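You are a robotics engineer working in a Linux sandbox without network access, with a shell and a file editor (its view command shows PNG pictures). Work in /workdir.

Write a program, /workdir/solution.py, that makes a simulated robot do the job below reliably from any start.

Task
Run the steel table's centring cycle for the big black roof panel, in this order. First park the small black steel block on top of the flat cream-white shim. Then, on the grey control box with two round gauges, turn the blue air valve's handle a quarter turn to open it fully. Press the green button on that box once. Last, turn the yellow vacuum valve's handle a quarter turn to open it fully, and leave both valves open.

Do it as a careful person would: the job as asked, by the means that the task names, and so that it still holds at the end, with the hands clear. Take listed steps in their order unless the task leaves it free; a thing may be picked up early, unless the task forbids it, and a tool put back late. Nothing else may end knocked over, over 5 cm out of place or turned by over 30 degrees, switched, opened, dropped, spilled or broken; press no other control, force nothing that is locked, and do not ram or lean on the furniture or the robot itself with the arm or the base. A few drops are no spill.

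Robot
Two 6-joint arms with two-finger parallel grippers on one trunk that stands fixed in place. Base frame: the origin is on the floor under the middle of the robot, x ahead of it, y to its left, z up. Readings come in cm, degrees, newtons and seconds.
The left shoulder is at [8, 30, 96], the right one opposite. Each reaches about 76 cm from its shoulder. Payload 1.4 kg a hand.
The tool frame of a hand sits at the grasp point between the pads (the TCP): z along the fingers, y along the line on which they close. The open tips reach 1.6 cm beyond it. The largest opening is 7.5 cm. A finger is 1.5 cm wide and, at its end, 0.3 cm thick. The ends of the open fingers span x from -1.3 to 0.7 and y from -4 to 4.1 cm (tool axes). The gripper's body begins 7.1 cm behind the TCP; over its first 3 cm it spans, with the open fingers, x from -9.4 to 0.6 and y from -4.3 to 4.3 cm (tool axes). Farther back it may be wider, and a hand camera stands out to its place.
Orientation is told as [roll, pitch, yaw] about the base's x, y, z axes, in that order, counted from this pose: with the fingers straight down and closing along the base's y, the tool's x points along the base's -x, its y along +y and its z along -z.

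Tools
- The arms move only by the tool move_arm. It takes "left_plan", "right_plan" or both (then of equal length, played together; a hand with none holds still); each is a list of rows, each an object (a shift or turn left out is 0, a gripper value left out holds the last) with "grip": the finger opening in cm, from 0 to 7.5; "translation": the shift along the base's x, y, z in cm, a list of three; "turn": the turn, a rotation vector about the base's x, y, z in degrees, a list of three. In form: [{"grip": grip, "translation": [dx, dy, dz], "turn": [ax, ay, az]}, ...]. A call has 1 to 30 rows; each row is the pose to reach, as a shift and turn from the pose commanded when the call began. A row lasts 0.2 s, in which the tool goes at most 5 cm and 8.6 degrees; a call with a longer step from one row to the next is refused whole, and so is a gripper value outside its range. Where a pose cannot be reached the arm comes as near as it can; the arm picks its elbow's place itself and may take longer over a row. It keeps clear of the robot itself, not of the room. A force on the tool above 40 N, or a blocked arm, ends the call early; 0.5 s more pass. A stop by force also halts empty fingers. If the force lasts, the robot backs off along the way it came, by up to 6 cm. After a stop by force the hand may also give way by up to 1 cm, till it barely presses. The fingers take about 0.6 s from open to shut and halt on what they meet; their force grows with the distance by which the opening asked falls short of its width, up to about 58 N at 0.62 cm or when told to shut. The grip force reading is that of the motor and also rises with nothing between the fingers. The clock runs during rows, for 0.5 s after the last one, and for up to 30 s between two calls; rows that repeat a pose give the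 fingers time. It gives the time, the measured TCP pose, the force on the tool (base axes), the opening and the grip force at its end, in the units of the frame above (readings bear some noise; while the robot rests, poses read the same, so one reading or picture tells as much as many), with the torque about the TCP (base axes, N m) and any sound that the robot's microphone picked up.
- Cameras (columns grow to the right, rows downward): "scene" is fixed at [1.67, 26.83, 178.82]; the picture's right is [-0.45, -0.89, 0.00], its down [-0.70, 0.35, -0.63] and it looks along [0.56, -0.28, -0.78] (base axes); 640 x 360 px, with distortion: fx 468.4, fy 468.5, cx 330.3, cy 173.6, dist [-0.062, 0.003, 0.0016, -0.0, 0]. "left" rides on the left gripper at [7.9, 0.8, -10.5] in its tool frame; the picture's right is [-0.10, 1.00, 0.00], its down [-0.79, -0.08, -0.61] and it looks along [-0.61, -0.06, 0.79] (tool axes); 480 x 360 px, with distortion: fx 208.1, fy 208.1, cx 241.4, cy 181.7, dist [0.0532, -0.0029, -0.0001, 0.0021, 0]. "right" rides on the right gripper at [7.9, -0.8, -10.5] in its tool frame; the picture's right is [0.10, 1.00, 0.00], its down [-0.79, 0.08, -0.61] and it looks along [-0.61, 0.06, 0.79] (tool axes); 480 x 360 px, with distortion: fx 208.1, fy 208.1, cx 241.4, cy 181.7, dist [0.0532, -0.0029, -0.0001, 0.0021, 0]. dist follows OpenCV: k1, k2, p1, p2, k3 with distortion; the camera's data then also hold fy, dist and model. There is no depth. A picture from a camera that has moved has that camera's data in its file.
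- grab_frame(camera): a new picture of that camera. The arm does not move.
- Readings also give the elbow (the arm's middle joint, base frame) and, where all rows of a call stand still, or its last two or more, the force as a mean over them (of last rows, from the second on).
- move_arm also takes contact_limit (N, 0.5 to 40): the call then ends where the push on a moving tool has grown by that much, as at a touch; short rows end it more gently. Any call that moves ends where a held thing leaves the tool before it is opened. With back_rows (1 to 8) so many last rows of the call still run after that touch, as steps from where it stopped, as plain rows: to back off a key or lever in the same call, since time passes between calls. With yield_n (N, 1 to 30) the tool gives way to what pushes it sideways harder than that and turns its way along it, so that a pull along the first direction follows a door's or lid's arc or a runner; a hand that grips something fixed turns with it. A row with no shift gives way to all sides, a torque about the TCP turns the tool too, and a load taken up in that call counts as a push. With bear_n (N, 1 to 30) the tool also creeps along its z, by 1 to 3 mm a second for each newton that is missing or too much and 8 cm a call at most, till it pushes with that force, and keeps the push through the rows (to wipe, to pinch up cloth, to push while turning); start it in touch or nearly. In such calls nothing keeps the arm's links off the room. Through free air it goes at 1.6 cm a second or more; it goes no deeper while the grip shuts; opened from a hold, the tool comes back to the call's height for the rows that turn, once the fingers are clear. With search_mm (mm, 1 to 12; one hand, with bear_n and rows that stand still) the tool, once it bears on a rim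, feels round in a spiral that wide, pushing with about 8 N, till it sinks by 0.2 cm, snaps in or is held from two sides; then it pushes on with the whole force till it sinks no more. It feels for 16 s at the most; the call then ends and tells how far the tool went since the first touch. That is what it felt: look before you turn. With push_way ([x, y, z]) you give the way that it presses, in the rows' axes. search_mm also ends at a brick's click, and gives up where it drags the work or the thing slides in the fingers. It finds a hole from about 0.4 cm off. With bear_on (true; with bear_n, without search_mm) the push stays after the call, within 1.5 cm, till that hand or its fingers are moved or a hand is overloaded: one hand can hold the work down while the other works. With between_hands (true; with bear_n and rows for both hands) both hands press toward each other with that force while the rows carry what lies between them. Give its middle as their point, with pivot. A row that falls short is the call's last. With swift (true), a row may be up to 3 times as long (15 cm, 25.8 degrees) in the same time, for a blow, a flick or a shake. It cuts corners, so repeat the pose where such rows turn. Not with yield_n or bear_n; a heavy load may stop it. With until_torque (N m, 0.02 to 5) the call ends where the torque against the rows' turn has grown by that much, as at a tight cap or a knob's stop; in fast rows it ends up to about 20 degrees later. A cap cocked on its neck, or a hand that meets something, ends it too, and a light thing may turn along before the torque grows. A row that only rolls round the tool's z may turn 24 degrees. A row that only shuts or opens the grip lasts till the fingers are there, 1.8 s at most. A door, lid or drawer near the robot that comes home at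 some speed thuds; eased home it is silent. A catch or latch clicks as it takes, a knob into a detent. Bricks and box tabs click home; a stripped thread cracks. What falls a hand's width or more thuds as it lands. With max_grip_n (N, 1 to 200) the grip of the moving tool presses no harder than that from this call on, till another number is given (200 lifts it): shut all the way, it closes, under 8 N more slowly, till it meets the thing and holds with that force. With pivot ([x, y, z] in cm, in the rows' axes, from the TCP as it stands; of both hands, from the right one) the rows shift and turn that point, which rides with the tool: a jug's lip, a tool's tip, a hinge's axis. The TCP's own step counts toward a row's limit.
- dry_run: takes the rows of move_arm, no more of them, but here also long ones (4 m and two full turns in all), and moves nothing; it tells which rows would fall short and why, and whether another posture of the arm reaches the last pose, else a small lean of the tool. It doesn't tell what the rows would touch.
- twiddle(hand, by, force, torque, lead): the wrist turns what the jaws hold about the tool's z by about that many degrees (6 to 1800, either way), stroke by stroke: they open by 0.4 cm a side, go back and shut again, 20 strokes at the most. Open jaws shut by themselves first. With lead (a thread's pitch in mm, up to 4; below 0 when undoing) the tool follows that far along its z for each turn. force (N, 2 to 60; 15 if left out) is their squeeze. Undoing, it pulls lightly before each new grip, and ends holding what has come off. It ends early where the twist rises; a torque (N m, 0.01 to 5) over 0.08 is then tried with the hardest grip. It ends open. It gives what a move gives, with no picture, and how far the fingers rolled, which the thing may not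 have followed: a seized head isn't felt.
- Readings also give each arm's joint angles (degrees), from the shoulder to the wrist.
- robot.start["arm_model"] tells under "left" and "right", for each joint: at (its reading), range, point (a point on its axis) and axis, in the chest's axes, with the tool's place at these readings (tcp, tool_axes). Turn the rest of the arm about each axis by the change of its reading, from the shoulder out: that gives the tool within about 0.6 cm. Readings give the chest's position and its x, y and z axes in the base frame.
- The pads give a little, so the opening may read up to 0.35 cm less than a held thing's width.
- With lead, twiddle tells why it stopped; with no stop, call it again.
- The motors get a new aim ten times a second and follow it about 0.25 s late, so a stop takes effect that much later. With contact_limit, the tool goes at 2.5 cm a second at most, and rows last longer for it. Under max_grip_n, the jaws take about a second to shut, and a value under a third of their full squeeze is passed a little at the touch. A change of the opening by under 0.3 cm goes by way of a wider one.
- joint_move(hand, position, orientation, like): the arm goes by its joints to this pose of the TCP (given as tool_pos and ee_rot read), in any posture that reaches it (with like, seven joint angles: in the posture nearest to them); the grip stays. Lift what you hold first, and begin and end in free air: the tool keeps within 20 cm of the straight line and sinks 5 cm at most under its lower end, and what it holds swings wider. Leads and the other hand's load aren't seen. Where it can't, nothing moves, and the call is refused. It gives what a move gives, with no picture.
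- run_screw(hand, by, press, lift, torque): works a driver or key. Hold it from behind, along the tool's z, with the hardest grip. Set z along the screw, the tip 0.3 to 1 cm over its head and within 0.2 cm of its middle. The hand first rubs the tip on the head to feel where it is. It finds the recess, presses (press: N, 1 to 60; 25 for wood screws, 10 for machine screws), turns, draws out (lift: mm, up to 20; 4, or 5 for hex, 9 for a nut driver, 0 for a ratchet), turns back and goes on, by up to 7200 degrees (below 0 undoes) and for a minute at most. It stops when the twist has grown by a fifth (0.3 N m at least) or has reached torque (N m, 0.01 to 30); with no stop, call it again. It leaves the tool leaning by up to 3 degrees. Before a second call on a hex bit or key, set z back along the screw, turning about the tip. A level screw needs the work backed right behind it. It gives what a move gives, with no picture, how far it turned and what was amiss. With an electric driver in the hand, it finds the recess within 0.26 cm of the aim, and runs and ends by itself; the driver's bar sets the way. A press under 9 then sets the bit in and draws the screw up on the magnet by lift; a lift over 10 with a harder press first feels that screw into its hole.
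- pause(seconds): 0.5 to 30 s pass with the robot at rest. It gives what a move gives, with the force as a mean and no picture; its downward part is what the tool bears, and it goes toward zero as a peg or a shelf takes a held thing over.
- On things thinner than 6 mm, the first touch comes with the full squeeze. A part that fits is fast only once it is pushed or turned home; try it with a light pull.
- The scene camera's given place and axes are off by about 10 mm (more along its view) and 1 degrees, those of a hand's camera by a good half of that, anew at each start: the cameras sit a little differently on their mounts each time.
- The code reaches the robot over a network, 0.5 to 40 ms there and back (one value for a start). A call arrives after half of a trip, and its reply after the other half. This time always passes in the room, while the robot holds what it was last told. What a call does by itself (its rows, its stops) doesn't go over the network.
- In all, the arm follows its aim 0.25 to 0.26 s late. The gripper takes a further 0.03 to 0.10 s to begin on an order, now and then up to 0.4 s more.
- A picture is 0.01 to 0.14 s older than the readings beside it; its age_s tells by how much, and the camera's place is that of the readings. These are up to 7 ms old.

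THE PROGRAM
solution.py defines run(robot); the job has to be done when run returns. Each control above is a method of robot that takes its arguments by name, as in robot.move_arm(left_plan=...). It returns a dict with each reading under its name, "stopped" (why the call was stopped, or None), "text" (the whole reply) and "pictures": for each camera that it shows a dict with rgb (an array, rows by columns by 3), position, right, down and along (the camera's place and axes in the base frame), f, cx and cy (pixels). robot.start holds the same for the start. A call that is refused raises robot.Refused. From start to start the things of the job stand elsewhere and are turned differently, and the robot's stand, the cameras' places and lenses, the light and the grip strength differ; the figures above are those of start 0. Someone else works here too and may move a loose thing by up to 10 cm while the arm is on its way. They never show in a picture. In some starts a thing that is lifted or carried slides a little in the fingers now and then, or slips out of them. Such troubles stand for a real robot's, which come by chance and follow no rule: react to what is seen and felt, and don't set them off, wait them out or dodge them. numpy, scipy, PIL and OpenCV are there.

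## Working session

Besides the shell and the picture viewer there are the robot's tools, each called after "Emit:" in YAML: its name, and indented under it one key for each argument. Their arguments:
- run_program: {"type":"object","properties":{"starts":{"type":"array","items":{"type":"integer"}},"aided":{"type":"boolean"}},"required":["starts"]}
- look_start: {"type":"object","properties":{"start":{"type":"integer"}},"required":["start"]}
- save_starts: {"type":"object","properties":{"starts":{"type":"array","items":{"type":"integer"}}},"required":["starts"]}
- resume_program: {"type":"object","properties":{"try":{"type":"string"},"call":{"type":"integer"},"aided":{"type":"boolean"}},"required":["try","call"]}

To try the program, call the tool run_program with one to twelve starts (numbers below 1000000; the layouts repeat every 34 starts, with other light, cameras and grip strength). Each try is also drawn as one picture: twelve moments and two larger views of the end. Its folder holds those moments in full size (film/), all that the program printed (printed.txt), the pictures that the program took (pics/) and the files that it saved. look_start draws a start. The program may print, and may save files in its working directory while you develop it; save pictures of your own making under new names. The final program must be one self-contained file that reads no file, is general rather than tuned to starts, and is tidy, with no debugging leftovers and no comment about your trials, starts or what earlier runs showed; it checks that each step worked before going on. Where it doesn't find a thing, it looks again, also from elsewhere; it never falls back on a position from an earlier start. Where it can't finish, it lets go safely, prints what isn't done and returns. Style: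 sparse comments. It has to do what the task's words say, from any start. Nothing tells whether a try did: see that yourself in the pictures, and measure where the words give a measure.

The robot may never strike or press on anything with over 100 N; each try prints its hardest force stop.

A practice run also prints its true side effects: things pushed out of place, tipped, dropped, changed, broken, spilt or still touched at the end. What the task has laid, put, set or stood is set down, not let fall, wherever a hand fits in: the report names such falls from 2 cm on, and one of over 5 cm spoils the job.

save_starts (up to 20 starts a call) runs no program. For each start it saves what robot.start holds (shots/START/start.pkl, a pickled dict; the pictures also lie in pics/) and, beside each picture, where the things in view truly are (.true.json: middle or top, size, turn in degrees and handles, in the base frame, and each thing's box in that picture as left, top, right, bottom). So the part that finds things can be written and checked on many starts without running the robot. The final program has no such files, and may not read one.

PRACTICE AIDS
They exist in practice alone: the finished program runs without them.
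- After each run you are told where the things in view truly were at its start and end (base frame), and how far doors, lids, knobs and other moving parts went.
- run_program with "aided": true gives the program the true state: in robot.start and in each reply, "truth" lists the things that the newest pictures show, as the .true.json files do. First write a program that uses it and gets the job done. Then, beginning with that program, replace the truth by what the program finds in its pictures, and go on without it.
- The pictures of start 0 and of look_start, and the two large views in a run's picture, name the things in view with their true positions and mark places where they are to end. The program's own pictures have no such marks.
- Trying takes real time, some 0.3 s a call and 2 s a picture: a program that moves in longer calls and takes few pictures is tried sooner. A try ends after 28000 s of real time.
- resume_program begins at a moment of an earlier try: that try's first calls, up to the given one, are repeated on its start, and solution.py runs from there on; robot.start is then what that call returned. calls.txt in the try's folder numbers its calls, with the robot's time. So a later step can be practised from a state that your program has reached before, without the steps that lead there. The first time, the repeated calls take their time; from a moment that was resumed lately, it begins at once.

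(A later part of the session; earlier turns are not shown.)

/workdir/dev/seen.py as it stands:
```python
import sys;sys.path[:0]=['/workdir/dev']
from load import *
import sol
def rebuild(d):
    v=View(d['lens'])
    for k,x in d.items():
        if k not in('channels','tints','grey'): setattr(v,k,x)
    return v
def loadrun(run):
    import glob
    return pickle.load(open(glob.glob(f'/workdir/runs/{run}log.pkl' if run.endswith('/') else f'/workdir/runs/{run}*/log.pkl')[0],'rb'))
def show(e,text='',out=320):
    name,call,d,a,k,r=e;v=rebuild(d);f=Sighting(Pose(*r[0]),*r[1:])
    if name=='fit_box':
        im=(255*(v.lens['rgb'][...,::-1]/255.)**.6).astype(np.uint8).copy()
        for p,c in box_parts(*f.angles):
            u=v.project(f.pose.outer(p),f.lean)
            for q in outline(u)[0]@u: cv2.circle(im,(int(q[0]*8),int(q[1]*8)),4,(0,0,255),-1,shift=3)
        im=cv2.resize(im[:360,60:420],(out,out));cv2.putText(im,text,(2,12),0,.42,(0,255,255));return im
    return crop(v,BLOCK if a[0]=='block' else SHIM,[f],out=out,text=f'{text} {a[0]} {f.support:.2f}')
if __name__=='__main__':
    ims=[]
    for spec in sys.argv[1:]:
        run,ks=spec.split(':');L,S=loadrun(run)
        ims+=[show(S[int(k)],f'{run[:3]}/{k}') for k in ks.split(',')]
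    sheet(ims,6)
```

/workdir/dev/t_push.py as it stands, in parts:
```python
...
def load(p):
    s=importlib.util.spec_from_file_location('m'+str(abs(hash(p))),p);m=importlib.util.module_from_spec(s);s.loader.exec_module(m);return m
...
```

Emit:
run_program:
  starts: [266,269,300,303,268,302,246,264]

```text
start 266: the program ran to its end; ended at 204 s after 93 calls; force stops 0; side effects: none; picture: runs/021_start266/film.png
truly, at the start (base frame, cm): setting block middle [35.2, -50.2, 91.2], turned -176.0 degrees; nylon shim middle [51.5, -38.5, 90.4], turned -160.0 degrees; air valve middle [65.2, -17.8, 98.7], turned to 0.0 degrees (shut 0.0, open 90.0); green centre button middle [59.8, -10.3, 96.9], slid to -0.0 (shut 0.0, open 0.4); vacuum valve middle [58.4, -24.5, 98.7], turned to 0.0 degrees (shut 0.0, open 90.0); brass air union middle [40.0, -47.7, 90.9], turned -45.0 degrees; centring pusher middle [40.6, -72.1, 94.3], slid to 0.0 (shut 0.0, open 4.5)
truly, at the end (base frame, cm): setting block middle [51.3, -38.3, 92.0], turned -160.0 degrees; nylon shim middle [51.7, -38.7, 90.4], turned -160.0 degrees; air valve middle [65.2, -20.4, 98.7], turned to 90.0 degrees (shut 0.0, open 90.0); green centre button middle [59.8, -10.3, 96.9], slid to -0.0 (shut 0.0, open 0.4); vacuum valve middle [58.4, -27.1, 98.7], turned to 90.0 degrees (shut 0.0, open 90.0); brass air union middle [40.0, -47.7, 90.9], turned -45.0 degrees; white feed button middle [52.7, -17.3, 96.9], slid to -0.0 (shut 0.0, open 0.4); red release button middle [56.2, -13.8, 96.9], slid to -0.0 (shut 0.0, open 0.4)
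truly, parts that move: air valve turns from 0 (shut) to 90 (open) degrees: 0 at the start, 0 to 90 on the way, 90 at the end; green centre button slides from 0 (shut) to 4 (open) mm: -0 at the start, -0 to 3.9 on the way, -0 at the end; vacuum valve turns from 0 (shut) to 90 (open) degrees: 0 at the start, 0 to 90 on the way, 90 at the end; centring pusher slides from 0 (shut) to 45 (open) mm: 0 at the start, 0 to 0 on the way, 0 at the end; white feed button slides from 0 (shut) to 4 (open) mm: -0 at the start, -0 to -0 on the way, -0 at the end; red release button slides from 0 (shut) to 4 (open) mm: -0 at the start, -0 to -0 on the way, -0 at the end; gauge needle turns from 0 (shut) to 270 (open) degrees: 0 at the start, 0 to 180 on the way, 180 at the end; gauge needle turns from 0 (shut) to 270 (open) degrees: 0 at the start, 0 to 0 on the way, 0 at the end
Done: the block is on the shim, the green button was pressed and both valves are open.

start 269: the program ran to its end; ended at 190 s after 86 calls; force stops 0; side effects: none; picture: runs/021_start269/film.png
truly, at the start (base frame, cm): setting block middle [46.2, -39.1, 91.2], turned -133.0 degrees; nylon shim middle [52.9, -42.3, 90.4], turned -49.0 degrees; air valve middle [65.2, -17.8, 98.7], turned to 0.0 degrees (shut 0.0, open 90.0); green centre button middle [59.8, -10.3, 96.9], slid to -0.0 (shut 0.0, open 0.4); vacuum valve middle [58.4, -24.5, 98.7], turned to 0.0 degrees (shut 0.0, open 90.0); centring pusher middle [40.6, -72.1, 94.3], slid to 0.0 (shut 0.0, open 4.5); brass air union middle [57.2, -54.3, 90.9], turned -45.0 degrees
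truly, at the end (base frame, cm): setting block middle [52.8, -42.6, 92.0], turned -68.0 degrees; nylon shim middle [52.9, -42.2, 90.4], turned -49.0 degrees; air valve middle [65.2, -20.4, 98.7], turned to 90.0 degrees (shut 0.0, open 90.0); green centre button middle [59.8, -10.3, 96.9], slid to -0.0 (shut 0.0, open 0.4); vacuum valve middle [58.4, -27.1, 98.7], turned to 90.0 degrees (shut 0.0, open 90.0); white feed button middle [52.7, -17.3, 96.9], slid to -0.0 (shut 0.0, open 0.4); red release button middle [56.2, -13.8, 96.9], slid to -0.0 (shut 0.0, open 0.4); brass air union middle [57.2, -54.3, 90.9], turned -45.0 degrees
truly, parts that move: air valve turns from 0 (shut) to 90 (open) degrees: 0 at the start, 0 to 90 on the way, 90 at the end; green centre button slides from 0 (shut) to 4 (open) mm: -0 at the start, -0 to 4 on the way, -0 at the end; vacuum valve turns from 0 (shut) to 90 (open) degrees: 0 at the start, 0 to 90 on the way, 90 at the end; centring pusher slides from 0 (shut) to 45 (open) mm: 0 at the start, 0 to 0 on the way, 0 at the end; white feed button slides from 0 (shut) to 4 (open) mm: -0 at the start, -0 to -0 on the way, -0 at the end; red release button slides from 0 (shut) to 4 (open) mm: -0 at the start, -0 to -0 on the way, -0 at the end; gauge needle turns from 0 (shut) to 270 (open) degrees: 0 at the start, 0 to 180 on the way, 180 at the end; gauge needle turns from 0 (shut) to 270 (open) degrees: 0 at the start, 0 to 247.5 on the way, 247.5 at the end
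Done: the block is on the shim, the green button was pressed and both valves are open.

start 300: the program ran to its end; ended at 200 s after 91 calls; force stops 0; side effects: none; picture: runs/021_start300/film.png
truly, at the start (base frame, cm): setting block middle [35.2, -50.2, 91.2], turned -176.0 degrees; nylon shim middle [51.5, -38.5, 90.4], turned -160.0 degrees; air valve middle [65.2, -17.8, 98.7], turned to 0.0 degrees (shut 0.0, open 90.0); green centre button middle [59.8, -10.3, 96.9], slid to -0.0 (shut 0.0, open 0.4); vacuum valve middle [58.4, -24.5, 98.7], turned to 0.0 degrees (shut 0.0, open 90.0); brass air union middle [40.0, -47.7, 90.9], turned -45.0 degrees; centring pusher middle [40.6, -72.1, 94.3], slid to 0.0 (shut 0.0, open 4.5)
truly, at the end (base frame, cm): setting block middle [51.5, -38.6, 92.0], turned -161.0 degrees; nylon shim middle [51.6, -38.5, 90.4], turned -160.0 degrees; air valve middle [65.2, -20.4, 98.7], turned to 90.0 degrees (shut 0.0, open 90.0); green centre button middle [59.8, -10.3, 96.9], slid to -0.0 (shut 0.0, open 0.4); vacuum valve middle [58.4, -27.1, 98.7], turned to 90.0 degrees (shut 0.0, open 90.0); brass air union middle [40.0, -47.7, 90.9], turned -45.0 degrees; white feed button middle [52.7, -17.3, 96.9], slid to -0.0 (shut 0.0, open 0.4); red release button middle [56.2, -13.8, 96.9], slid to -0.0 (shut 0.0, open 0.4)
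truly, parts that move: air valve turns from 0 (shut) to 90 (open) degrees: 0 at the start, 0 to 90 on the way, 90 at the end; green centre button slides from 0 (shut) to 4 (open) mm: -0 at the start, -0 to 3.9 on the way, -0 at the end; vacuum valve turns from 0 (shut) to 90 (open) degrees: 0 at the start, 0 to 90 on the way, 90 at the end; centring pusher slides from 0 (shut) to 45 (open) mm: 0 at the start, 0 to 0 on the way, 0 at the end; white feed button slides from 0 (shut) to 4 (open) mm: -0 at the start, -0 to -0 on the way, -0 at the end; red release button slides from 0 (shut) to 4 (open) mm: -0 at the start, -0 to -0 on the way, -0 at the end; gauge needle turns from 0 (shut) to 270 (open) degrees: 0 at the start, 0 to 180 on the way, 180 at the end; gauge needle turns from 0 (shut) to 270 (open) degrees: 0 at the start, 0 to 0 on the way, 0 at the end
Done: the block is on the shim, the green button was pressed and both valves are open.

start 303: the program ran to its end; ended at 203 s after 92 calls; force stops 0; side effects: none; picture: runs/021_start303/film.png
truly, at the start (base frame, cm): setting block middle [46.2, -39.1, 91.2], turned -133.0 degrees; nylon shim middle [52.9, -42.3, 90.4], turned -49.0 degrees; air valve middle [65.2, -17.8, 98.7], turned to 0.0 degrees (shut 0.0, open 90.0); green centre button middle [59.8, -10.3, 96.9], slid to -0.0 (shut 0.0, open 0.4); vacuum valve middle [58.4, -24.5, 98.7], turned to 0.0 degrees (shut 0.0, open 90.0); centring pusher middle [40.6, -72.1, 94.3], slid to 0.0 (shut 0.0, open 4.5); brass air union middle [57.2, -54.3, 90.9], turned -45.0 degrees
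truly, at the end (base frame, cm): setting block middle [52.6, -42.5, 92.0], turned -72.0 degrees; nylon shim middle [53.0, -42.4, 90.4], turned -49.0 degrees; air valve middle [65.2, -20.4, 98.7], turned to 90.0 degrees (shut 0.0, open 90.0); green centre button middle [59.8, -10.3, 96.9], slid to -0.0 (shut 0.0, open 0.4); vacuum valve middle [58.4, -27.1, 98.7], turned to 90.0 degrees (shut 0.0, open 90.0); white feed button middle [52.7, -17.3, 96.9], slid to -0.0 (shut 0.0, open 0.4); red release button middle [56.2, -13.8, 96.9], slid to -0.0 (shut 0.0, open 0.4); brass air union middle [57.2, -54.3, 90.9], turned -45.0 degrees
truly, parts that move: air valve turns from 0 (shut) to 90 (open) degrees: 0 at the start, 0 to 90 on the way, 90 at the end; green centre button slides from 0 (shut) to 4 (open) mm: -0 at the start, -0 to 3.9 on the way, -0 at the end; vacuum valve turns from 0 (shut) to 90 (open) degrees: 0 at the start, 0 to 90 on the way, 90 at the end; centring pusher slides from 0 (shut) to 45 (open) mm: 0 at the start, 0 to 0 on the way, 0 at the end; white feed button slides from 0 (shut) to 4 (open) mm: -0 at the start, -0 to -0 on the way, -0 at the end; red release button slides from 0 (shut) to 4 (open) mm: -0 at the start, -0 to -0 on the way, -0 at the end; gauge needle turns from 0 (shut) to 270 (open) degrees: 0 at the start, 0 to 180 on the way, 180 at the end; gauge needle turns from 0 (shut) to 270 (open) degrees: 0 at the start, 0 to 180 on the way, 180 at the end
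Done: the block is on the shim, the green button was pressed and both valves are open.

start 268: the program ran to its end; ended at 240 s after 109 calls; force stops 0; side effects: none; picture: runs/021_start268/film.png
truly, at the start (base frame, cm): setting block middle [65.6, 0.1, 91.2], turned 176.0 degrees; nylon shim middle [57.5, 0.4, 90.4], turned -97.0 degrees; air valve middle [63.6, 23.5, 98.7], turned to 0.0 degrees (shut 0.0, open 90.0); green centre button middle [54.5, 25.0, 96.9], slid to -0.0 (shut 0.0, open 0.4); vacuum valve middle [63.6, 14.0, 98.7], turned to 0.0 degrees (shut 0.0, open 90.0); red release button middle [54.5, 20.0, 96.9], slid to -0.0 (shut 0.0, open 0.4); white feed button middle [54.5, 15.0, 96.9], slid to -0.0 (shut 0.0, open 0.4); brass air union middle [63.3, -8.0, 90.9], turned 0.0 degrees; gauge needle middle [72.4, 24.6, 98.0], turned to 0.0 degrees (shut 0.0, open 270.0); gauge needle middle [72.4, 13.6, 98.0], turned to 0.0 degrees (shut 0.0, open 270.0)
truly, at the end (base frame, cm): setting block middle [58.0, 0.6, 92.0], turned 94.0 degrees; nylon shim middle [57.7, 0.5, 90.4], turned -97.0 degrees; air valve middle [65.5, 21.6, 98.7], turned to 90.0 degrees (shut 0.0, open 90.0); green centre button middle [54.5, 25.0, 96.9], slid to -0.0 (shut 0.0, open 0.4); vacuum valve middle [65.5, 12.1, 98.7], turned to 90.0 degrees (shut 0.0, open 90.0); red release button middle [54.5, 20.0, 96.9], slid to -0.0 (shut 0.0, open 0.4); white feed button middle [54.5, 15.0, 96.9], slid to -0.0 (shut 0.0, open 0.4); brass air union middle [63.3, -8.0, 90.9], turned 0.0 degrees; gauge needle middle [72.7, 23.2, 98.0], turned to 247.5 degrees (shut 0.0, open 270.0)
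truly, parts that move: air valve turns from 0 (shut) to 90 (open) degrees: 0 at the start, 0 to 90 on the way, 90 at the end; green centre button slides from 0 (shut) to 4 (open) mm: -0 at the start, -0 to 4 on the way, -0 at the end; vacuum valve turns from 0 (shut) to 90 (open) degrees: 0 at the start, 0 to 90 on the way, 90 at the end; red release button slides from 0 (shut) to 4 (open) mm: -0 at the start, -0 to -0 on the way, -0 at the end; white feed button slides from 0 (shut) to 4 (open) mm: -0 at the start, -0 to -0 on the way, -0 at the end; gauge needle turns from 0 (shut) to 270 (open) degrees: 0 at the start, 0 to 247.5 on the way, 247.5 at the end; gauge needle turns from 0 (shut) to 270 (open) degrees: 0 at the start, 0 to 180 on the way, 180 at the end; centring pusher slides from 0 (shut) to 45 (open) mm: 0 at the start, 0 to 0 on the way, 0 at the end
Done: the block is on the shim, the green button was pressed and both valves are open.

start 302: the program ran to its end; ended at 384 s after 160 calls; force stops 0; side effects: none; picture: runs/021_start302/film.png
truly, at the start (base frame, cm): setting block middle [65.6, 0.1, 91.2], turned 176.0 degrees; nylon shim middle [57.5, 0.4, 90.4], turned -97.0 degrees; air valve middle [63.6, 23.5, 98.7], turned to 0.0 degrees (shut 0.0, open 90.0); green centre button middle [54.5, 25.0, 96.9], slid to -0.0 (shut 0.0, open 0.4); vacuum valve middle [63.6, 14.0, 98.7], turned to 0.0 degrees (shut 0.0, open 90.0); red release button middle [54.5, 20.0, 96.9], slid to -0.0 (shut 0.0, open 0.4); white feed button middle [54.5, 15.0, 96.9], slid to -0.0 (shut 0.0, open 0.4); brass air union middle [63.3, -8.0, 90.9], turned 0.0 degrees; gauge needle middle [72.4, 13.6, 98.0], turned to 0.0 degrees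 (shut 0.0, open 270.0)
truly, at the end (base frame, cm): setting block middle [58.2, 0.6, 92.0], turned 97.0 degrees; nylon shim middle [58.0, 0.4, 90.4], turned -95.0 degrees; air valve middle [65.5, 21.6, 98.7], turned to 90.0 degrees (shut 0.0, open 90.0); green centre button middle [54.5, 25.0, 96.9], slid to -0.0 (shut 0.0, open 0.4); vacuum valve middle [65.5, 12.1, 98.7], turned to 90.0 degrees (shut 0.0, open 90.0); red release button middle [54.5, 20.0, 96.9], slid to -0.0 (shut 0.0, open 0.4); white feed button middle [54.5, 15.0, 96.9], slid to -0.0 (shut 0.0, open 0.4); brass air union middle [63.3, -8.0, 90.9], turned 0.0 degrees; gauge needle middle [72.7, 23.2, 98.0], turned to 247.5 degrees (shut 0.0, open 270.0)
truly, parts that move: air valve turns from 0 (shut) to 90 (open) degrees: 0 at the start, 0 to 90 on the way, 90 at the end; green centre button slides from 0 (shut) to 4 (open) mm: -0 at the start, -0 to 4 on the way, -0 at the end; vacuum valve turns from 0 (shut) to 90 (open) degrees: 0 at the start, 0 to 90 on the way, 90 at the end; red release button slides from 0 (shut) to 4 (open) mm: -0 at the start, -0 to -0 on the way, -0 at the end; white feed button slides from 0 (shut) to 4 (open) mm: -0 at the start, -0 to -0 on the way, -0 at the end; gauge needle turns from 0 (shut) to 270 (open) degrees: 0 at the start, 0 to 247.5 on the way, 247.5 at the end; centring pusher slides from 0 (shut) to 45 (open) mm: 0 at the start, 0 to 0 on the way, 0 at the end; gauge needle turns from 0 (shut) to 270 (open) degrees: 0 at the start, 0 to 247.5 on the way, 247.5 at the end
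Done: the block is on the shim, the green button was pressed and both valves are open.

start 246: the program ran to its end; ended at 188 s after 89 calls; force stops 0; side effects: none; picture: runs/021_start246/film.png
truly, at the start (base frame, cm): setting block middle [54.8, 2.6, 91.2], turned -96.0 degrees; nylon shim middle [55.8, 10.0, 90.4], turned 66.0 degrees; air valve middle [63.6, 28.5, 98.7], turned to 0.0 degrees (shut 0.0, open 90.0); green centre button middle [54.5, 30.0, 96.9], slid to -0.0 (shut 0.0, open 0.4); vacuum valve middle [63.6, 19.0, 98.7], turned to 0.0 degrees (shut 0.0, open 90.0); red release button middle [54.5, 25.0, 96.9], slid to -0.0 (shut 0.0, open 0.4); white feed button middle [54.5, 20.0, 96.9], slid to -0.0 (shut 0.0, open 0.4); gauge needle middle [72.4, 29.6, 98.0], turned to 0.0 degrees (shut 0.0, open 270.0); gauge needle middle [72.4, 18.6, 98.0], turned to 0.0 degrees (shut 0.0, open 270.0); brass air union middle [74.5, -3.0, 90.9], turned 0.0 degrees
truly, at the end (base frame, cm): setting block middle [56.0, 10.1, 92.0], turned -124.0 degrees; nylon shim middle [55.9, 10.1, 90.4], turned 66.0 degrees; air valve middle [65.5, 26.6, 98.7], turned to 90.0 degrees (shut 0.0, open 90.0); green centre button middle [54.5, 30.0, 96.9], slid to -0.0 (shut 0.0, open 0.4); vacuum valve middle [65.5, 17.1, 98.7], turned to 90.0 degrees (shut 0.0, open 90.0); red release button middle [54.5, 25.0, 96.9], slid to -0.0 (shut 0.0, open 0.4); white feed button middle [54.5, 20.0, 96.9], slid to -0.0 (shut 0.0, open 0.4); gauge needle middle [72.7, 28.2, 98.0], turned to 247.5 degrees (shut 0.0, open 270.0); gauge needle middle [73.6, 17.4, 98.0], turned to 180.0 degrees (shut 0.0, open 270.0)
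truly, parts that move: air valve turns from 0 (shut) to 90 (open) degrees: 0 at the start, 0 to 90 on the way, 90 at the end; green centre button slides from 0 (shut) to 4 (open) mm: -0 at the start, -0 to 4 on the way, -0 at the end; vacuum valve turns from 0 (shut) to 90 (open) degrees: 0 at the start, 0 to 90 on the way, 90 at the end; red release button slides from 0 (shut) to 4 (open) mm: -0 at the start, -0 to -0 on the way, -0 at the end; white feed button slides from 0 (shut) to 4 (open) mm: -0 at the start, -0 to -0 on the way, -0 at the end; gauge needle turns from 0 (shut) to 270 (open) degrees: 0 at the start, 0 to 247.5 on the way, 247.5 at the end; gauge needle turns from 0 (shut) to 270 (open) degrees: 0 at the start, 0 to 180 on the way, 180 at the end; centring pusher slides from 0 (shut) to 45 (open) mm: 0 at the start, 0 to 0 on the way, 0 at the end
Done: the block is on the shim, the green button was pressed and both valves are open.

start 264: the program ran to its end; ended at 182 s after 87 calls; force stops 0; side effects: none; picture: runs/021_start264/film.png
truly, at the start (base frame, cm): setting block middle [51.6, -23.1, 91.2], turned 41.0 degrees; nylon shim middle [48.4, -1.3, 90.4], turned 58.0 degrees; air valve middle [53.6, 28.5, 98.7], turned to 0.0 degrees (shut 0.0, open 90.0); green centre button middle [44.5, 30.0, 96.9], slid to -0.0 (shut 0.0, open 0.4); vacuum valve middle [53.6, 19.0, 98.7], turned to 0.0 degrees (shut 0.0, open 90.0); red release button middle [44.5, 25.0, 96.9], slid to -0.0 (shut 0.0, open 0.4); white feed button middle [44.5, 20.0, 96.9], slid to -0.0 (shut 0.0, open 0.4); brass air union middle [57.0, -17.3, 90.9], turned 0.0 degrees; gauge needle middle [62.4, 18.6, 98.0], turned to 0.0 degrees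 (shut 0.0, open 270.0); centring pusher middle [74.7, -27.3, 94.3], slid to 0.0 (shut 0.0, open 4.5)
truly, at the end (base frame, cm): setting block middle [48.3, -1.2, 92.0], turned 59.0 degrees; nylon shim middle [48.5, -1.2, 90.4], turned 58.0 degrees; air valve middle [55.5, 26.6, 98.7], turned to 90.0 degrees (shut 0.0, open 90.0); green centre button middle [44.5, 30.0, 96.9], slid to -0.0 (shut 0.0, open 0.4); vacuum valve middle [55.5, 17.1, 98.7], turned to 90.0 degrees (shut 0.0, open 90.0); red release button middle [44.5, 25.0, 96.9], slid to -0.0 (shut 0.0, open 0.4); white feed button middle [44.5, 20.0, 96.9], slid to -0.0 (shut 0.0, open 0.4); brass air union middle [57.0, -17.3, 90.9], turned 0.0 degrees; gauge needle middle [62.7, 28.2, 98.0], turned to 247.5 degrees (shut 0.0, open 270.0); gauge needle middle [63.6, 17.4, 98.0], turned to 180.0 degrees (shut 0.0, open 270.0)
truly, parts that move: air valve turns from 0 (shut) to 90 (open) degrees: 0 at the start, 0 to 90 on the way, 90 at the end; green centre button slides from 0 (shut) to 4 (open) mm: -0 at the start, -0 to 4 on the way, -0 at the end; vacuum valve turns from 0 (shut) to 90 (open) degrees: 0 at the start, 0 to 90 on the way, 90 at the end; red release button slides from 0 (shut) to 4 (open) mm: -0 at the start, -0 to -0 on the way, -0 at the end; white feed button slides from 0 (shut) to 4 (open) mm: -0 at the start, -0 to -0 on the way, -0 at the end; gauge needle turns from 0 (shut) to 270 (open) degrees: 0 at the start, 0 to 0 on the way, 0 at the end; centring pusher slides from 0 (shut) to 45 (open) mm: 0 at the start, 0 to 7.7 on the way, 7.7 at the end; gauge needle turns from 0 (shut) to 270 (open) degrees: 0 at the start, 0 to 247.5 on the way, 247.5 at the end
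Done: the block is on the shim, the green button was pressed and both valves are open.
```

```bash
cd /workdir && python3 dev/sum.py 021; python3 dev/clear.py 021; sed -n '/> push_handle right air/,/< push_handle/p' runs/021_start266/trace.txt | cut -c1-130;  grep -v "^   #\|see " runs/021_start302/trace.txt | cut -c1-170 | head -70
```

```text
021_246 r0/47 r0/47 inspT(0.2,-0.2) B[.81 .69 .70 .73] S[.67 .47] push[T, T] F18 ang click, click#61
021_264 r0/30 r0/30 inspT(0.0,0.2) B[.73 .74 .64 .81] S[.73 .49] push[T, T] F14 ang click#60
021_266 r0/30 inspT(0.0,0.0) B[.69 .67 .60 .63 .59] S[.67 0.00] push[T, T] F15 ang click#61
021_268 l0/50 l0/50 r90/47 r90/47 inspT(-0.5,-1.1),T(-0.5,-1.1),T(-0.4,-1.0),T(0.3,-0.3) B[.68 .61 .53 .57 .61 .82 .78] S[.65 .57 .19 .52 .74 .57] push[T, T] F17 ang click#80
021_269 r90/30 r90/30 inspT(-0.2,0.2) B[.68 .71 .62 .63] S[.77 .50] push[T, T] F15 ang click, click#56
021_300 r0/30 inspT(0.0,0.0) B[.68 .66 .61 .71 .64] S[.74 .20] push[T, T] F18 ang click#60
021_302 l0/52 l0/50 l0/44 l0/44 r90/50 r90/44 inspT(-0.5,-0.8),T(-0.4,-0.8),T(-1.5,-0.7),T(-0.4,-0.9),T(-0.4,-0.9),T(-1.2,-0.7),T(-0.6,-0.6),T(0.3,-0.2) B[.65 .62 .64 .47 .80 .65 .74 .71 .69 .71 .61 .76 .74] S[.54 .46 .62 .34 .25 .36 .46 .29 0.01 .41 .76 .50] push[T, T] F16 ang click#133 !  carry the shim was lost from sight or reach !  carry the shim was lost from sight or reach
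021_303 r90/30 inspT(0.1,0.2) B[.64 .62 .65 .64] S[.64 .41] push[T, T] F15 ang click#62
start246 l red2.5 white2.0 green2.3 top0.4 camtop2.3 push z 7.4-7.6 press [-0.2 -0.1 -0.2] last ang [90. 88.] min sup 0.73
start264 l red2.8 white2.3 green2.5 top0.8 camtop5.1 push z 7.3-7.9 press [-0.1  0.  -0.2] last ang [91. 89.] min sup 0.76
start266 r red1.2 white1.9 green1.2 top-0.0 camtop1.0 push z 6.2-7.9 press [ 0.1 -0.  -0.2] last ang [92. 91.] min sup 0.78
start268 l red2.6 white2.0 green2.2 top0.4 camtop1.8 push z 6.7-7.8 press [-0.3 -0.  -0.3] last ang [87. 89.] min sup 0.74
start269 r red1.6 white2.2 green1.2 top0.3 camtop2.0 push z 7.0-7.9 press [ 0.1  0.3 -0.1] last ang [91. 91.] min sup 0.88
start300 r red1.5 white1.8 green1.2 top0.0 camtop1.1 push z 6.3-8.0 press [ 0.2  0.4 -0.2] last ang [91. 91.] min sup 0.88
start302 l red2.5 white2.1 green2.1 top0.5 camtop2.1 push z 6.8-7.7 press [-0.2 -0.1 -0.2] last ang [88. 88.] min sup 0.8
start303 r red1.5 white2.0 green1.6 top0.3 camtop1.8 push z 6.9-7.9 press [ 0.3  0.2 -0.1] last ang [91. 91.] min sup 0.8
> push_handle right air valve
   #31 r t109 pos[ 60.64 -12.66 105.47] lag[-0.18  0.36 -0.47] rot[-0.2  0.2 -0.3] sl0.8 o0.01 F[8.3, 3.8, 5.4] 
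   #32 r t110 pos[ 62.69 -12.85 102.33] lag[ 0.2  -0.1  -0.37] rot[ 0.1 -0.1  0.1] sl0.8 o0.01 F[-1.9, -1.3, 1.1] 
     see 30 box [ 67.47 -19.7   89.1 ] -45.2 lean [ 5.05 -4.42 -3.49] [-0.56 -0.05] [0.86 0.43 0.92 0.55 0.44 0.39 0.49 0.   0.  ]
   #34 r t115 pos[ 61.8  -12.87 101.03] lag[-0.11  0.01  0.93] rot[ 0.5 -1.2 -0.2] sl1.7 o0.01 F[7.1, 2.3, 2.3] 
   #35 r t116 pos[ 61.31 -12.88 101.02] lag[-0.02  0.13  0.94] rot[ 0.4 -1.2 -0.2] sl2.0 o0.01 F[11.3, 4.3, 4.1] 
   #36 r t118 pos[ 64.12 -13.    99.47] lag[ 0.23 -0.43 -0.76] rot[-0.5  0.4 -0.5] sl0.8 o0.01 F[4.2, 3.4, 3.2] 
   #37 r t120 pos[ 64.46 -13.71  98.67] lag[ 0.14 -0.29 -0.8 ] rot[-0.3  0.7 -0.1] sl1.2 o0.01 F[1.3, 1.2, 2.4] 
   #38 r t121 pos[ 64.46 -13.88  97.89] lag[ 0.14 -0.12 -0.65] rot[-0.2  0.5 -0. ] sl1.4 o0.01 F[0.2, 0.4, 1.9] 
   #39 r t123 pos[ 64.1  -14.66  96.52] lag[-0.26 -1.53  0.64] rot[-1.4  0.5 -1.2] sl2.1 o0.01 F[6.7, 5.4, 1.1] 
   #40 r t124 pos[ 63.51 -15.2   96.91] lag[-0.07 -2.4   1.13] rot[-2.3 -0.2 -2.5] sl2.3 o0.01 F[8.4, 5.6, 0.7] 
   #41 r t126 pos[ 62.77 -16.12  97.12] lag[ 0.38 -2.72  1.52] rot[-2.4 -1.8 -3.5] sl2.7 o0.01 F[-1.4, 3.1, -0.8] 
   #42 r t127 pos[ 62.78 -18.09  98.  ] lag[ 0.2 -1.8  1.1] rot[-1.7 -1.7 -2.3] sl3.5 o0.01 F[12.6, 7.0, 2.3] 
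   #43 r t129 pos[ 62.75 -18.17  97.92] lag[-0.53 -2.35  1.02] rot[-2.5  0.  -2.7] sl4.5 o0.01 F[8.4, 5.7, 0.1] 
   #44 r t130 pos[ 62.44 -18.55  97.99] lag[-0.96 -2.61  0.85] rot[-3.   1.2 -2.5] sl4.6 o0.01 F[6.2, 3.8, -2.6] 
   #45 r t131 pos[ 61.9  -19.35  98.13] lag[-0.87 -2.59  0.56] rot[-3.1  1.2 -2.6] sl4.7 o0.01 F[5.6, 5.4, -0.3] 
   #46 r t132 pos[ 61.89 -19.46  98.11] lag[-0.66 -3.33  0.33] rot[-3.9  1.3 -3.6] sl4.8 o0.01 F[9.0, 6.2, 1.7] 
   #47 r t133 pos[ 61.97 -20.2   98.1 ] lag[-0.49 -3.43  0.1 ] rot[-4.4  1.3 -4.2] sl4.8 o0.01 F[2.7, 4.9, -1.6] 
   #48 r t134 pos[ 62.09 -21.56  98.2 ] lag[-0.18 -2.84 -0.23] rot[-4.   0.7 -3.9] sl4.6 o0.01 F[-8.3, 1.7, -3.0] 
   #49 r t135 pos[ 62.13 -21.6   98.22] lag[ 0.61 -2.99 -0.55] rot[-3.1 -0.6 -3.8] sl4.3 o0.01 F[-12.4, 1.9, -1.3] 
   #50 r t136 pos[ 62.16 -21.61  98.2 ] lag[ 1.4  -3.15 -0.84] rot[-1.9 -1.8 -4.1] sl4.3 o0.01 F[-5.9, 5.8, 5.3] 
   #51 r t138 pos[ 62.01 -20.4   97.92] lag[ 0.05  0.42 -0.15] rot[ 0.  -0.6  0. ] sl4.7 o0.01 F[-0.4, -1.0, 0.5] 
   #52 r t139 pos[ 61.93 -20.03 102.44] lag[ 0.13  0.05 -0.17] rot[-0.2  0.1 -0.2] sl2.5 o0.01 F[-10.2, -3.0, -4.8] 
< push_handle True
> survey block shim
< survey None
< plan left (Hold(foot=array([0.92, 0.  , 1.86]), yaw=0, tilt=52), -7, True) clutter [array([ -2.18, -31.31,   0.9 ])]
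< plan left (Hold(foot=array([0.88, 0.  , 1.91]), yaw=0, tilt=50), -7, True) clutter [array([ -2.18, -31.31,   0.9 ])]
> pick left  
< sight True miss 9.51 [ 0.67 -8.07  0.  ]
< sight True miss 9.51 [ 0.67 -8.07  0.  ]
< hold [ 0.63 -0.    1.89] -> [ 0.79 -0.    1.5 ]
< pick Hold(foot=array([ 0.79, -0.  ,  1.5 ]), yaw=0, tilt=50)
> carry left  
< hold [ 0.79 -0.    1.5 ] -> [ 0.8  -0.    1.42]
> set_down left  
< set_down None
< carry True
< inspect True miss 1.05 [-0.52 -0.81  0.  ]
< plan left (Hold(foot=array([1.44, 0.  , 1.78]), yaw=0, tilt=44), 0, True) clutter [array([ -1.95, -31.86,   0.9 ])]
> pick left  
< inspect True miss 0.96 [-0.42 -0.76  0.  ]
< inspect True miss 1.45 [-1.46 -0.67  0.  ]
< hold [ 1.47 -0.    1.8 ] -> [ 1.5  -0.    1.55]
< pick Hold(foot=array([ 1.5 , -0.  ,  1.55]), yaw=0, tilt=44)
> carry left  
< hold [ 1.5  -0.    1.55] -> [ 1.44 -0.    1.38]
< hold [ 1.44 -0.    1.38] -> [ 1.43 -0.    1.27]
> set_down left  
< set_down None
!  carry the shim was lost from sight or reach
> recover
< recover None
> survey block
< survey None
< plan left (Hold(foot=array([1.44, 0.  , 1.78]), yaw=0, tilt=44), 180, True) clutter [array([ -2.11, -31.29,   0.9 ])]
> pick left  
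< inspect True miss 1.14 [-0.37 -0.93  0.  ]
< inspect True miss 1.10 [-0.38 -0.89  0.  ]
< hold [1.29 0.   1.87] -> [1.35 0.   1.34]
< pick Hold(foot=array([1.35, 0.  , 1.34]), yaw=0, tilt=44)
> carry left  
< hold [1.35 0.   1.34] -> [1.33 0.   1.23]
< hold [1.33 0.   1.23] -> [1.35 0.   1.14]
> set_down left  
< set_down None
!  carry the shim was lost from sight or reach
> recover
< recover None
> survey block
< survey None
< plan right (Hold(foot=array([1.56, 0.  , 1.57]), yaw=90, tilt=50), -90, True) clutter [array([ -2.16, -31.35,   0.9 ])]
< plan right (Hold(foot=array([1.44, 0.  , 1.78]), yaw=90, tilt=44), -90, True) clutter [array([ -2.16, -31.35,   0.9 ])]
> pick right  
< inspect True miss 1.26 [-1.19 -0.66  0.  ]
< inspect True miss 0.88 [-0.6  -0.61  0.  ]
< hold [ 1.39 -0.    1.74] -> [ 1.48 -0.    1.75]
< pick Hold(foot=array([ 1.48, -0.  ,  1.75]), yaw=90, tilt=44)
> carry right  
< hold [ 1.48 -0.    1.75] -> [1.44 0.   1.69]
> set_down right  
< set_down None
< carry True
< inspect True miss 0.34 [ 0.27 -0.22  0.  ]
> push_handle left air valve
< push_handle True
> press_button
< press_button None
> push_handle left vacuum valve
< push_handle True
> recover
< recover None
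```

```bash
cd /workdir && python3 - <<'E'
import sys;sys.path[:0]=['dev']
import pickle,glob
for r in ('021_start246','021_start269','021_start264'):
    L,S=pickle.load(open(f'runs/{r}/log.pkl','rb'))
    for k,l in enumerate(L):
        if l[2].get('heard'):
            print(r,k,[round(x['translation'][2],2) for x in list(l[1].values())[0]],l[2]['heard'])
            if r.endswith('246'): print(l[2]['text'][:900])
E
for r in 246 269; do grep -B3 -A2 click runs/021_start$r/trace.txt | grep -v see | cut -c1-140; done; grep -c "click, click" runs/01[3-6]*/trace.txt runs/020*/trace.txt | grep -v ":0"
```

```text
021_start246 61 [-0.12, -0.46, -0.97, -1.57, -2.17, -2.68, -3.02, -3.14, -3.14, -3.14] click, click
clock: 144.9
left_tool_pos: [54.06, 29.97, 98.18]
left_ee_rot: [-1.8, -30.8, 2.9]
left_force: [3.3, -0.6, 6.7]
left_mean force: [3.74, -0.33, 6.86]
left_torque: [0.03, 0.06, 0.01]
left_opening: 0.0
left_finger_force: 45.2
left_joint angles: [-0.3, 27.9, 0.0, 71.9, 49.4, 89.6, 2.3]
left_elbow: [20.49, 30.1, 119.21]
right_tool_pos: [32.23, -29.97, 104.96]
right_ee_rot: [-0.8, -27.1, 2.4]
right_force: [1.7, 0.4, 1.5]
right_mean force: [1.0, 0.43, 0.85]
right_torque: [0.0, -0.06, 0.01]
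right_opening: 7.49
right_finger_force: 0.2
right_joint angles: [0.3, -15.5, 0.0, 103.3, 65.1, 89.8, -1.9]
right_elbow: [1.02, -29.85, 121.24]
left joints allow a turn about the tool's z of: [120.0, -120.0]
chest position: [-0.01, 0.01, 95.99]
chest axes: [[1.0, 0.0, 0.0002], [0.0, 1.0, 0.0001], [-0.0002, -0.0001, 1.0]]
heard: click, click
021_start269 56 [-0.13, -0.51, -1.08, -1.75, -2.42, -2.99, -3.37, -3.5, -3.5, -3.5] click, click
021_start264 60 [-0.19, -0.73, -1.45, -2.18, -2.71, -2.9, -2.9, -2.9] click
   #59 l t141 pos[54.05 29.94 99.41] lag[-0.08  0.11  0.55] rot[ 0.2 -0.9  0.3] sl5.0 o0.0 F[9.7, 0.0, 2.9] 
   #61 l t145 pos[54.06 29.97 98.18] lag[-0.09  0.08 -1.36] rot[0.2 1.3 0.3] sl6.8 o0.0 F[3.3, -0.6, 6.7] click, click
   #62 l t147 pos[ 53.96  29.94 102.61] lag[ 0.09  0.07 -0.19] rot[0.2 0.5 0.2] sl3.3 o0.0 F[-5.8, -0.1, -3.1] 
< press_button None
   #54 r t139 pos[ 58.97 -10.34 100.44] lag[-0.05  0.11  0.63] rot[ 0.1 -0.9  0.1] sl5.2 o0.01 F[6.9, 2.8, 2.0] 
   #56 r t143 pos[ 59.42 -10.13  99.04] lag[-0.5  -0.1  -1.47] rot[-0.8  2.   0.2] sl7.0 o0.01 F[4.4, 1.2, 5.2] click, click
   #57 r t145 pos[ 58.93 -10.49 103.53] lag[ 0.05  0.15 -0.36] rot[-0.3  0.7 -0.1] sl3.6 o0.01 F[-6.3, -1.7, -2.9] 
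< press_button None
```

```bash
cd /workdir && for r in 020_start234 021_start268 021_start302; do echo $r; awk '/< pick Hold/{f=1} f{print} /< inspect/{if(f)exit}' runs/$r/trace.txt | awk '/see/{last=$0;next} {if(last)print last; last=""; print}' | cut -c1-135; done
```

```text
020_start234
< pick Hold(foot=array([ 0.64, -0.  ,  1.55]), yaw=0, tilt=50)
> carry right  
   #21 r t90 pos[62.27  0.92 94.88] lag[0.55 0.53 3.23] rot[ 2.5 -4.  -0.3] sl0.8 o2.98 F[-6.4, -6.0, -5.2] 
   #22 r t92 pos[62.38  1.05 97.68] lag[0.44 0.4  1.27] rot[ 1.4 -2.3 -0.4] sl0.5 o2.98 F[-4.7, -3.1, -2.7] 
   #23 r t96 pos[56.61  0.39 97.69] lag[0.56 0.33 1.39] rot[ 1.6 -2.3  0.8] sl4.3 o2.98 F[-8.6, -3.4, -4.2] 
     see 31 block [56.8   0.89 96.34] 64.0 lean [-7.61  5.36  0.47] [] 0.73
< hold [ 0.64 -0.    1.55] -> [ 0.65 -0.    1.44]
     see 32 shim [57.75  2.02 91.65] 83.4 lean [-4.08  5.31 -0.86] [] 0.68
> set_down right  
   #25 r t98 pos[57.61  1.2  97.81] lag[0.41 0.52 1.27] rot[ 1.3 -1.9  0.5] sl3.3 o2.98 F[-7.8, -2.6, -3.8] 
   #26 r t101 pos[57.7   1.5  94.47] lag[0.17 0.41 1.67] rot[ 1.1 -2.6  0.6] sl4.6 o2.98 F[7.0, 2.9, 0.0] 
   #27 r t102 pos[57.63  1.45 94.49] lag[-0.    0.35  1.65] rot[ 0.9 -2.2  0.6] sl4.9 o2.98 F[7.6, 2.3, -0.8] 
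   #28 r t105 pos[57.76  1.59 94.31] lag[-0.3  -0.2  -1.34] rot[-1.2  1.3 -0.2] sl5.5 o2.98 F[-0.6, -0.4, 2.6] 
   #29 r t106 pos[57.51  1.43 94.05] lag[-0.05 -0.04 -0.68] rot[-0.8  0.5 -0.1] sl5.4 o4.97 F[-2.4, -1.0, 0.1] 
   #30 r t108 pos[57.41  1.31 98.42] lag[ 0.05  0.08 -0.55] rot[-0.6  0.3 -0.1] sl3.7 o4.97 F[-3.1, -0.5, -1.6] 
   #31 r t109 pos[56.66 -0.35 99.7 ] lag[-0.04 -0.08  1.17] rot[ 0.5 -0.9  0.4] sl3.6 o7.47 F[2.4, 1.1, -1.2] 
< set_down None
< carry True
     see 35 shim [57.38  0.95 91.78] 80.8 lean [-2.92  6.27 -0.72] [] 0.47
< inspect True miss 1.30 [ 0.89 -0.91  0.  ]
021_start268
< pick Hold(foot=array([ 0.66, -0.  ,  1.67]), yaw=0, tilt=50)
> carry left  
   #14 l t54 pos[62.64  1.27 92.45] lag[ 0.8  -0.48  3.57] rot[-2.3 -4.2  0.3] sl0.8 o2.98 F[-7.7, 4.9, -5.3] 
   #15 l t56 pos[62.69  1.23 94.69] lag[ 0.75 -0.44  2.17] rot[-1.7 -3.1  0.4] sl0.5 o2.98 F[-3.9, 3.2, -3.6] 
   #16 l t60 pos[56.89  1.11 95.1 ] lag[ 0.64 -0.6   2.78] rot[-2.4 -4.4 -0.4] sl6.4 o2.98 F[5.7, -3.8, -2.3] 
     see 16 block [57.91  1.   93.6 ] -18.7 lean [ 0.68 -1.34 -2.42] [] 0.57
< hold [ 0.66 -0.    1.67] -> [0.62 0.   1.69]
     see 17 shim [58.28 -0.14 90.26] 81.3 lean [ 1.26 -0.8  -0.21] [] 0.65
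> set_down left  
   #18 l t63 pos[57.35  0.23 96.5 ] lag[ 0.73 -0.67  1.38] rot[-1.3 -2.4  0.2] sl5.5 o2.98 F[-5.2, 4.6, -4.6] 
   #19 l t65 pos[57.45  0.01 94.  ] lag[ 0.71 -0.52  1.01] rot[-1.  -2.7  0.1] sl6.3 o2.98 F[0.2, 0.6, 0.2] 
   #20 l t68 pos[57.65  0.03 92.65] lag[-0.21  0.13 -0.92] rot[ 0.7  0.8 -0.1] sl7.2 o2.98 F[2.0, -0.3, 3.9] 
   #21 l t69 pos[57.57 -0.02 92.59] lag[-0.13  0.18 -0.46] rot[ 0.7  0.9 -0.1] sl7.1 o5.0 F[1.3, 0.6, 1.1] 
   #22 l t71 pos[57.47  0.1  95.49] lag[-0.03  0.06  1.14] rot[-0.3 -0.6 -0.1] sl5.4 o5.0 F[0.3, 0.1, -1.0] 
   #23 l t72 pos[56.05  0.76 99.18] lag[-0.5   0.07  0.45] rot[0.1 0.1 0.1] sl5.8 o7.5 F[4.2, -1.5, 1.6] 
< set_down None
< carry True
     see 18 shim [57.86  0.09 90.05] 82.0 lean [ 1.5   1.61 -0.66] [] 0.57
< inspect True miss 1.31 [-0.46 -1.07  0.  ]
021_start302
< pick Hold(foot=array([ 0.79, -0.  ,  1.5 ]), yaw=0, tilt=50)
> carry left  
   #16 l t58 pos[63.01  1.29 92.56] lag[ 0.55 -0.46  3.41] rot[-2.2 -3.9  0.3] sl0.9 o2.95 F[-0.5, 0.8, -3.6] 
   #17 l t59 pos[62.88  1.28 94.32] lag[ 0.68 -0.45  2.49] rot[-1.9 -3.4  0.4] sl0.5 o2.95 F[-4.2, 2.9, -4.4] 
   #18 l t61 pos[63.04  1.11 95.97] lag[ 0.52 -0.28  1.44] rot[-1.3 -2.4  0.5] sl0.3 o2.95 F[3.9, -0.9, -1.3] 
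   #19 l t65 pos[57.51  0.85 94.39] lag[ 0.67 -0.57  2.72] rot[-2.1 -3.8 -0.7] sl6.1 o2.95 F[4.9, -2.4, -3.3] 
   #20 l t66 pos[57.46  0.84 94.55] lag[ 0.72 -0.56  3.4 ] rot[-2.2 -4.  -0.6] sl5.7 o2.95 F[-1.0, 0.3, -4.4] 
   #21 l t68 pos[57.53  0.72 95.58] lag[ 0.65 -0.44  3.16] rot[-2.  -3.9 -0.4] sl5.4 o2.95 F[-1.3, 1.1, -5.0] 
     see 15 block [57.89  0.48 94.04] -23.7 lean [ 0.53  1.47 -2.2 ] [] 0.47
< hold [ 0.79 -0.    1.5 ] -> [ 0.8  -0.    1.42]
     see 20 shim [62.31 -9.12 91.06] 101.9 lean [ 3.46  0.45 -0.37] [] 0.27
> set_down left  
   #23 l t77 pos[58.05  0.05 97.34] lag[ 0.64 -0.58  1.4 ] rot[-1.1 -2.5 -0.2] sl4.6 o2.95 F[-6.3, 5.3, -4.7] 
   #24 l t80 pos[58.01 -0.12 93.76] lag[ 0.66 -0.55  1.01] rot[-0.9 -2.7 -0.3] sl6.2 o2.95 F[5.7, -3.0, 0.2] 
   #25 l t82 pos[58.2  -0.22 92.57] lag[-0.16  0.13 -1.1 ] rot[ 0.6  0.8 -0.1] sl7.0 o2.95 F[0.7, 0.0, 1.7] 
   #26 l t84 pos[58.21 -0.19 92.59] lag[-0.17  0.1  -0.72] rot[ 0.5  0.6 -0.1] sl6.9 o4.97 F[-6.0, 3.7, -0.6] 
   #27 l t86 pos[57.92 -0.05 95.09] lag[ 0.12 -0.04  1.28] rot[-0.6 -1.1 -0. ] sl5.2 o4.97 F[-1.1, 1.0, -0.4] 
   #28 l t87 pos[56.46  0.7  98.81] lag[-0.24  0.04  0.56] rot[-0.1 -0.2  0. ] sl5.7 o7.49 F[4.7, -2.0, 0.5] 
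< set_down None
< carry True
     see 24 shim [ 64.19 -11.06  90.27] 89.1 lean [ 0.52  2.04 -0.23] [] 0.28
< inspect True miss 1.05 [-0.52 -0.81  0.  ]
```

```bash
cd /workdir && sed -n '/def press_button/,/did not click/p' old/src4/f_job.py | tail -12; sed -n '58,66p' runs/021_start246/calls.txt | cut -c1-150; sed -n '53,60p' runs/021_start269/calls.txt | cut -c1-150
cat > solution.py <<'E'
import numpy as np
def run(robot):
    rng=np.random.default_rng(1)
    side='left' if robot.start['left_opening']<1 else 'right'
    def mv(zs,xy=(0,0)):
        return robot.move_arm(**{side+'_plan':[{'translation':[xy[0],xy[1],float(z)]} for z in zs]})
    def cos(d,n,dw): return -d*(1-np.cos(np.pi*np.minimum(np.arange(1,n+dw+1)/n,1)))/2
    def lin(d,n,dw): return -d*np.minimum(np.arange(1,n+dw+1)/n,1)
    D=3.14 if side=='left' else 3.5
    P={'cur':lambda e:cos(D+e,8,2),'old':lambda e:cos(D+.7+e,9,0),'slow':lambda e:lin(D+e,20,2),'fast':lambda e:cos(D+.7+e,4,1),'shallow':lambda e:cos(D-.5+e,8,2)}
    out={k:[] for k in P}
    for i in range(8):
        for k,f in P.items():
            zs=f(0 if i==0 else rng.uniform(-.25,.25))
            r=mv(zs);a=(r.get('heard') or '').count('click')
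            up=-zs[-1]+1.5
            r=mv(-cos(up,5,0));b=(r.get('heard') or '').count('click')
            mv(cos(1.5,4,0))
            out[k].append(f'{a}'+(f'+{b}' if b else ''))
    for k in out: print(k,' '.join(out[k]))
E
```

```text
            arm.travel(arm.above(at(0, tilt), 3.5), 0)
            self.sight_box(arm)
            arm.shift_to(at(1.2, tilt), pace=0.8)
            self.sight_box(arm)
            arm.settle(np.r_[at(0, tilt).tcp[:2], arm.tcp[2]], 0.2, 1, 1)
            arm.sounds = ""
            arm.move(np.r_[arm.aim[:2], at(-2.2 - 0.6 * attempt, tilt).tcp[2]], pace=0.6, dwell=1)
            arm.go(arm.above(at(0, tilt), 4), pace=1.5)
            if "click" in arm.sounds:
                self.robot.pause(seconds=4)
                return
        raise Trouble("the green button did not click")
58 137.3 s grab_frame
59 140.6 s move_arm
60 140.6 s grab_frame
61 144.9 s move_arm
62 146.8 s move_arm
63 151.3 s pause
64 152.7 s move_arm
65 154.0 s move_arm
66 154.0 s grab_frame
53 135.9 s grab_frame
54 139.1 s move_arm
55 139.2 s grab_frame
56 143.4 s move_arm
57 145.1 s move_arm
58 149.7 s pause
59 150.6 s move_arm
60 152.1 s move_arm
```

Emit:
resume_program:
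  try: "021_start246"
  call: 60

```text
start 246: the program ran to its end; ended at 364 s after 120 calls; force stops 1, the hardest at 40 N; side effects: none; picture: runs/022_start246/film.png
truly, at the start (base frame, cm): setting block middle [54.8, 2.6, 91.2], turned -96.0 degrees; nylon shim middle [55.8, 10.0, 90.4], turned 66.0 degrees; air valve middle [63.6, 28.5, 98.7], turned to 0.0 degrees (shut 0.0, open 90.0); green centre button middle [54.5, 30.0, 96.9], slid to -0.0 (shut 0.0, open 0.4); vacuum valve middle [63.6, 19.0, 98.7], turned to 0.0 degrees (shut 0.0, open 90.0); red release button middle [54.5, 25.0, 96.9], slid to -0.0 (shut 0.0, open 0.4); white feed button middle [54.5, 20.0, 96.9], slid to -0.0 (shut 0.0, open 0.4); gauge needle middle [72.4, 29.6, 98.0], turned to 0.0 degrees (shut 0.0, open 270.0); gauge needle middle [72.4, 18.6, 98.0], turned to 0.0 degrees (shut 0.0, open 270.0); brass air union middle [74.5, -3.0, 90.9], turned 0.0 degrees
truly, at the end (base frame, cm): setting block middle [56.0, 10.1, 92.0], turned -124.0 degrees; nylon shim middle [55.9, 10.1, 90.4], turned 66.0 degrees; air valve middle [65.5, 26.6, 98.7], turned to 90.0 degrees (shut 0.0, open 90.0); green centre button middle [54.5, 30.0, 96.9], slid to -0.0 (shut 0.0, open 0.4); vacuum valve middle [63.6, 19.0, 98.7], turned to 0.0 degrees (shut 0.0, open 90.0); red release button middle [54.5, 25.0, 96.9], slid to -0.0 (shut 0.0, open 0.4); white feed button middle [54.5, 20.0, 96.9], slid to -0.0 (shut 0.0, open 0.4); gauge needle middle [72.7, 28.2, 98.0], turned to 247.5 degrees (shut 0.0, open 270.0); gauge needle middle [72.4, 18.6, 98.0], turned to 0.0 degrees (shut 0.0, open 270.0); brass air union middle [74.5, -3.0, 90.9], turned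 0.0 degrees
truly, parts that move: air valve turns from 0 (shut) to 90 (open) degrees: 0 at the start, 0 to 90 on the way, 90 at the end; green centre button slides from 0 (shut) to 4 (open) mm: -0 at the start, -0 to 4 on the way, -0 at the end; vacuum valve turns from 0 (shut) to 90 (open) degrees: 0 at the start, 0 to 0 on the way, 0 at the end; red release button slides from 0 (shut) to 4 (open) mm: -0 at the start, -0 to -0 on the way, -0 at the end; white feed button slides from 0 (shut) to 4 (open) mm: -0 at the start, -0 to -0 on the way, -0 at the end; gauge needle turns from 0 (shut) to 270 (open) degrees: 0 at the start, 0 to 247.5 on the way, 247.5 at the end; gauge needle turns from 0 (shut) to 270 (open) degrees: 0 at the start, 0 to 0 on the way, 0 at the end; centring pusher slides from 0 (shut) to 45 (open) mm: 0 at the start, 0 to 0 on the way, 0 at the end
cur 1 0 0 0 0 0 0 0
old 1 1 1 0 0 0 0 0
slow 1 0 0 0 0 0 0 0
fast 1 2 1 1 1 1 0 1
shallow 0 0 0 0 0 0 0 0
```

Emit:
resume_program:
  try: "021_start269"
  call: 55

```text
start 269: the program ran to its end; ended at 363 s after 120 calls; force stops 1, the hardest at 40 N; side effects: none; picture: runs/023_start269/film.png
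truly, at the start (base frame, cm): setting block middle [46.2, -39.1, 91.2], turned -133.0 degrees; nylon shim middle [52.9, -42.3, 90.4], turned -49.0 degrees; air valve middle [65.2, -17.8, 98.7], turned to 0.0 degrees (shut 0.0, open 90.0); green centre button middle [59.8, -10.3, 96.9], slid to -0.0 (shut 0.0, open 0.4); vacuum valve middle [58.4, -24.5, 98.7], turned to 0.0 degrees (shut 0.0, open 90.0); centring pusher middle [40.6, -72.1, 94.3], slid to 0.0 (shut 0.0, open 4.5); brass air union middle [57.2, -54.3, 90.9], turned -45.0 degrees
truly, at the end (base frame, cm): setting block middle [52.7, -42.7, 92.0], turned -68.0 degrees; nylon shim middle [52.9, -42.2, 90.4], turned -49.0 degrees; air valve middle [65.2, -20.4, 98.7], turned to 90.0 degrees (shut 0.0, open 90.0); green centre button middle [59.8, -10.3, 96.9], slid to -0.0 (shut 0.0, open 0.4); vacuum valve middle [58.4, -24.5, 98.7], turned to 0.0 degrees (shut 0.0, open 90.0); red release button middle [56.2, -13.8, 96.9], slid to -0.0 (shut 0.0, open 0.4); white feed button middle [52.7, -17.3, 96.9], slid to -0.0 (shut 0.0, open 0.4); gauge needle middle [71.3, -24.4, 98.0], turned to 247.5 degrees (shut 0.0, open 270.0)
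truly, parts that move: air valve turns from 0 (shut) to 90 (open) degrees: 0 at the start, 0 to 90 on the way, 90 at the end; green centre button slides from 0 (shut) to 4 (open) mm: -0 at the start, -0 to 4 on the way, -0 at the end; vacuum valve turns from 0 (shut) to 90 (open) degrees: 0 at the start, 0 to 0 on the way, 0 at the end; centring pusher slides from 0 (shut) to 45 (open) mm: 0 at the start, 0 to 0 on the way, 0 at the end; white feed button slides from 0 (shut) to 4 (open) mm: -0 at the start, -0 to -0 on the way, -0 at the end; red release button slides from 0 (shut) to 4 (open) mm: -0 at the start, -0 to -0 on the way, -0 at the end; gauge needle turns from 0 (shut) to 270 (open) degrees: 247.5 at the start, 247.5 to 247.5 on the way, 247.5 at the end
cur 2 1 1 1 0 0 0 0
old 1 1 1 1 0 0 0 0
slow 1 1 1 2 0 0 0 0
fast 2 1 1 1 1 1 1 2
shallow 1 1 1 0 0 0 0 0
```

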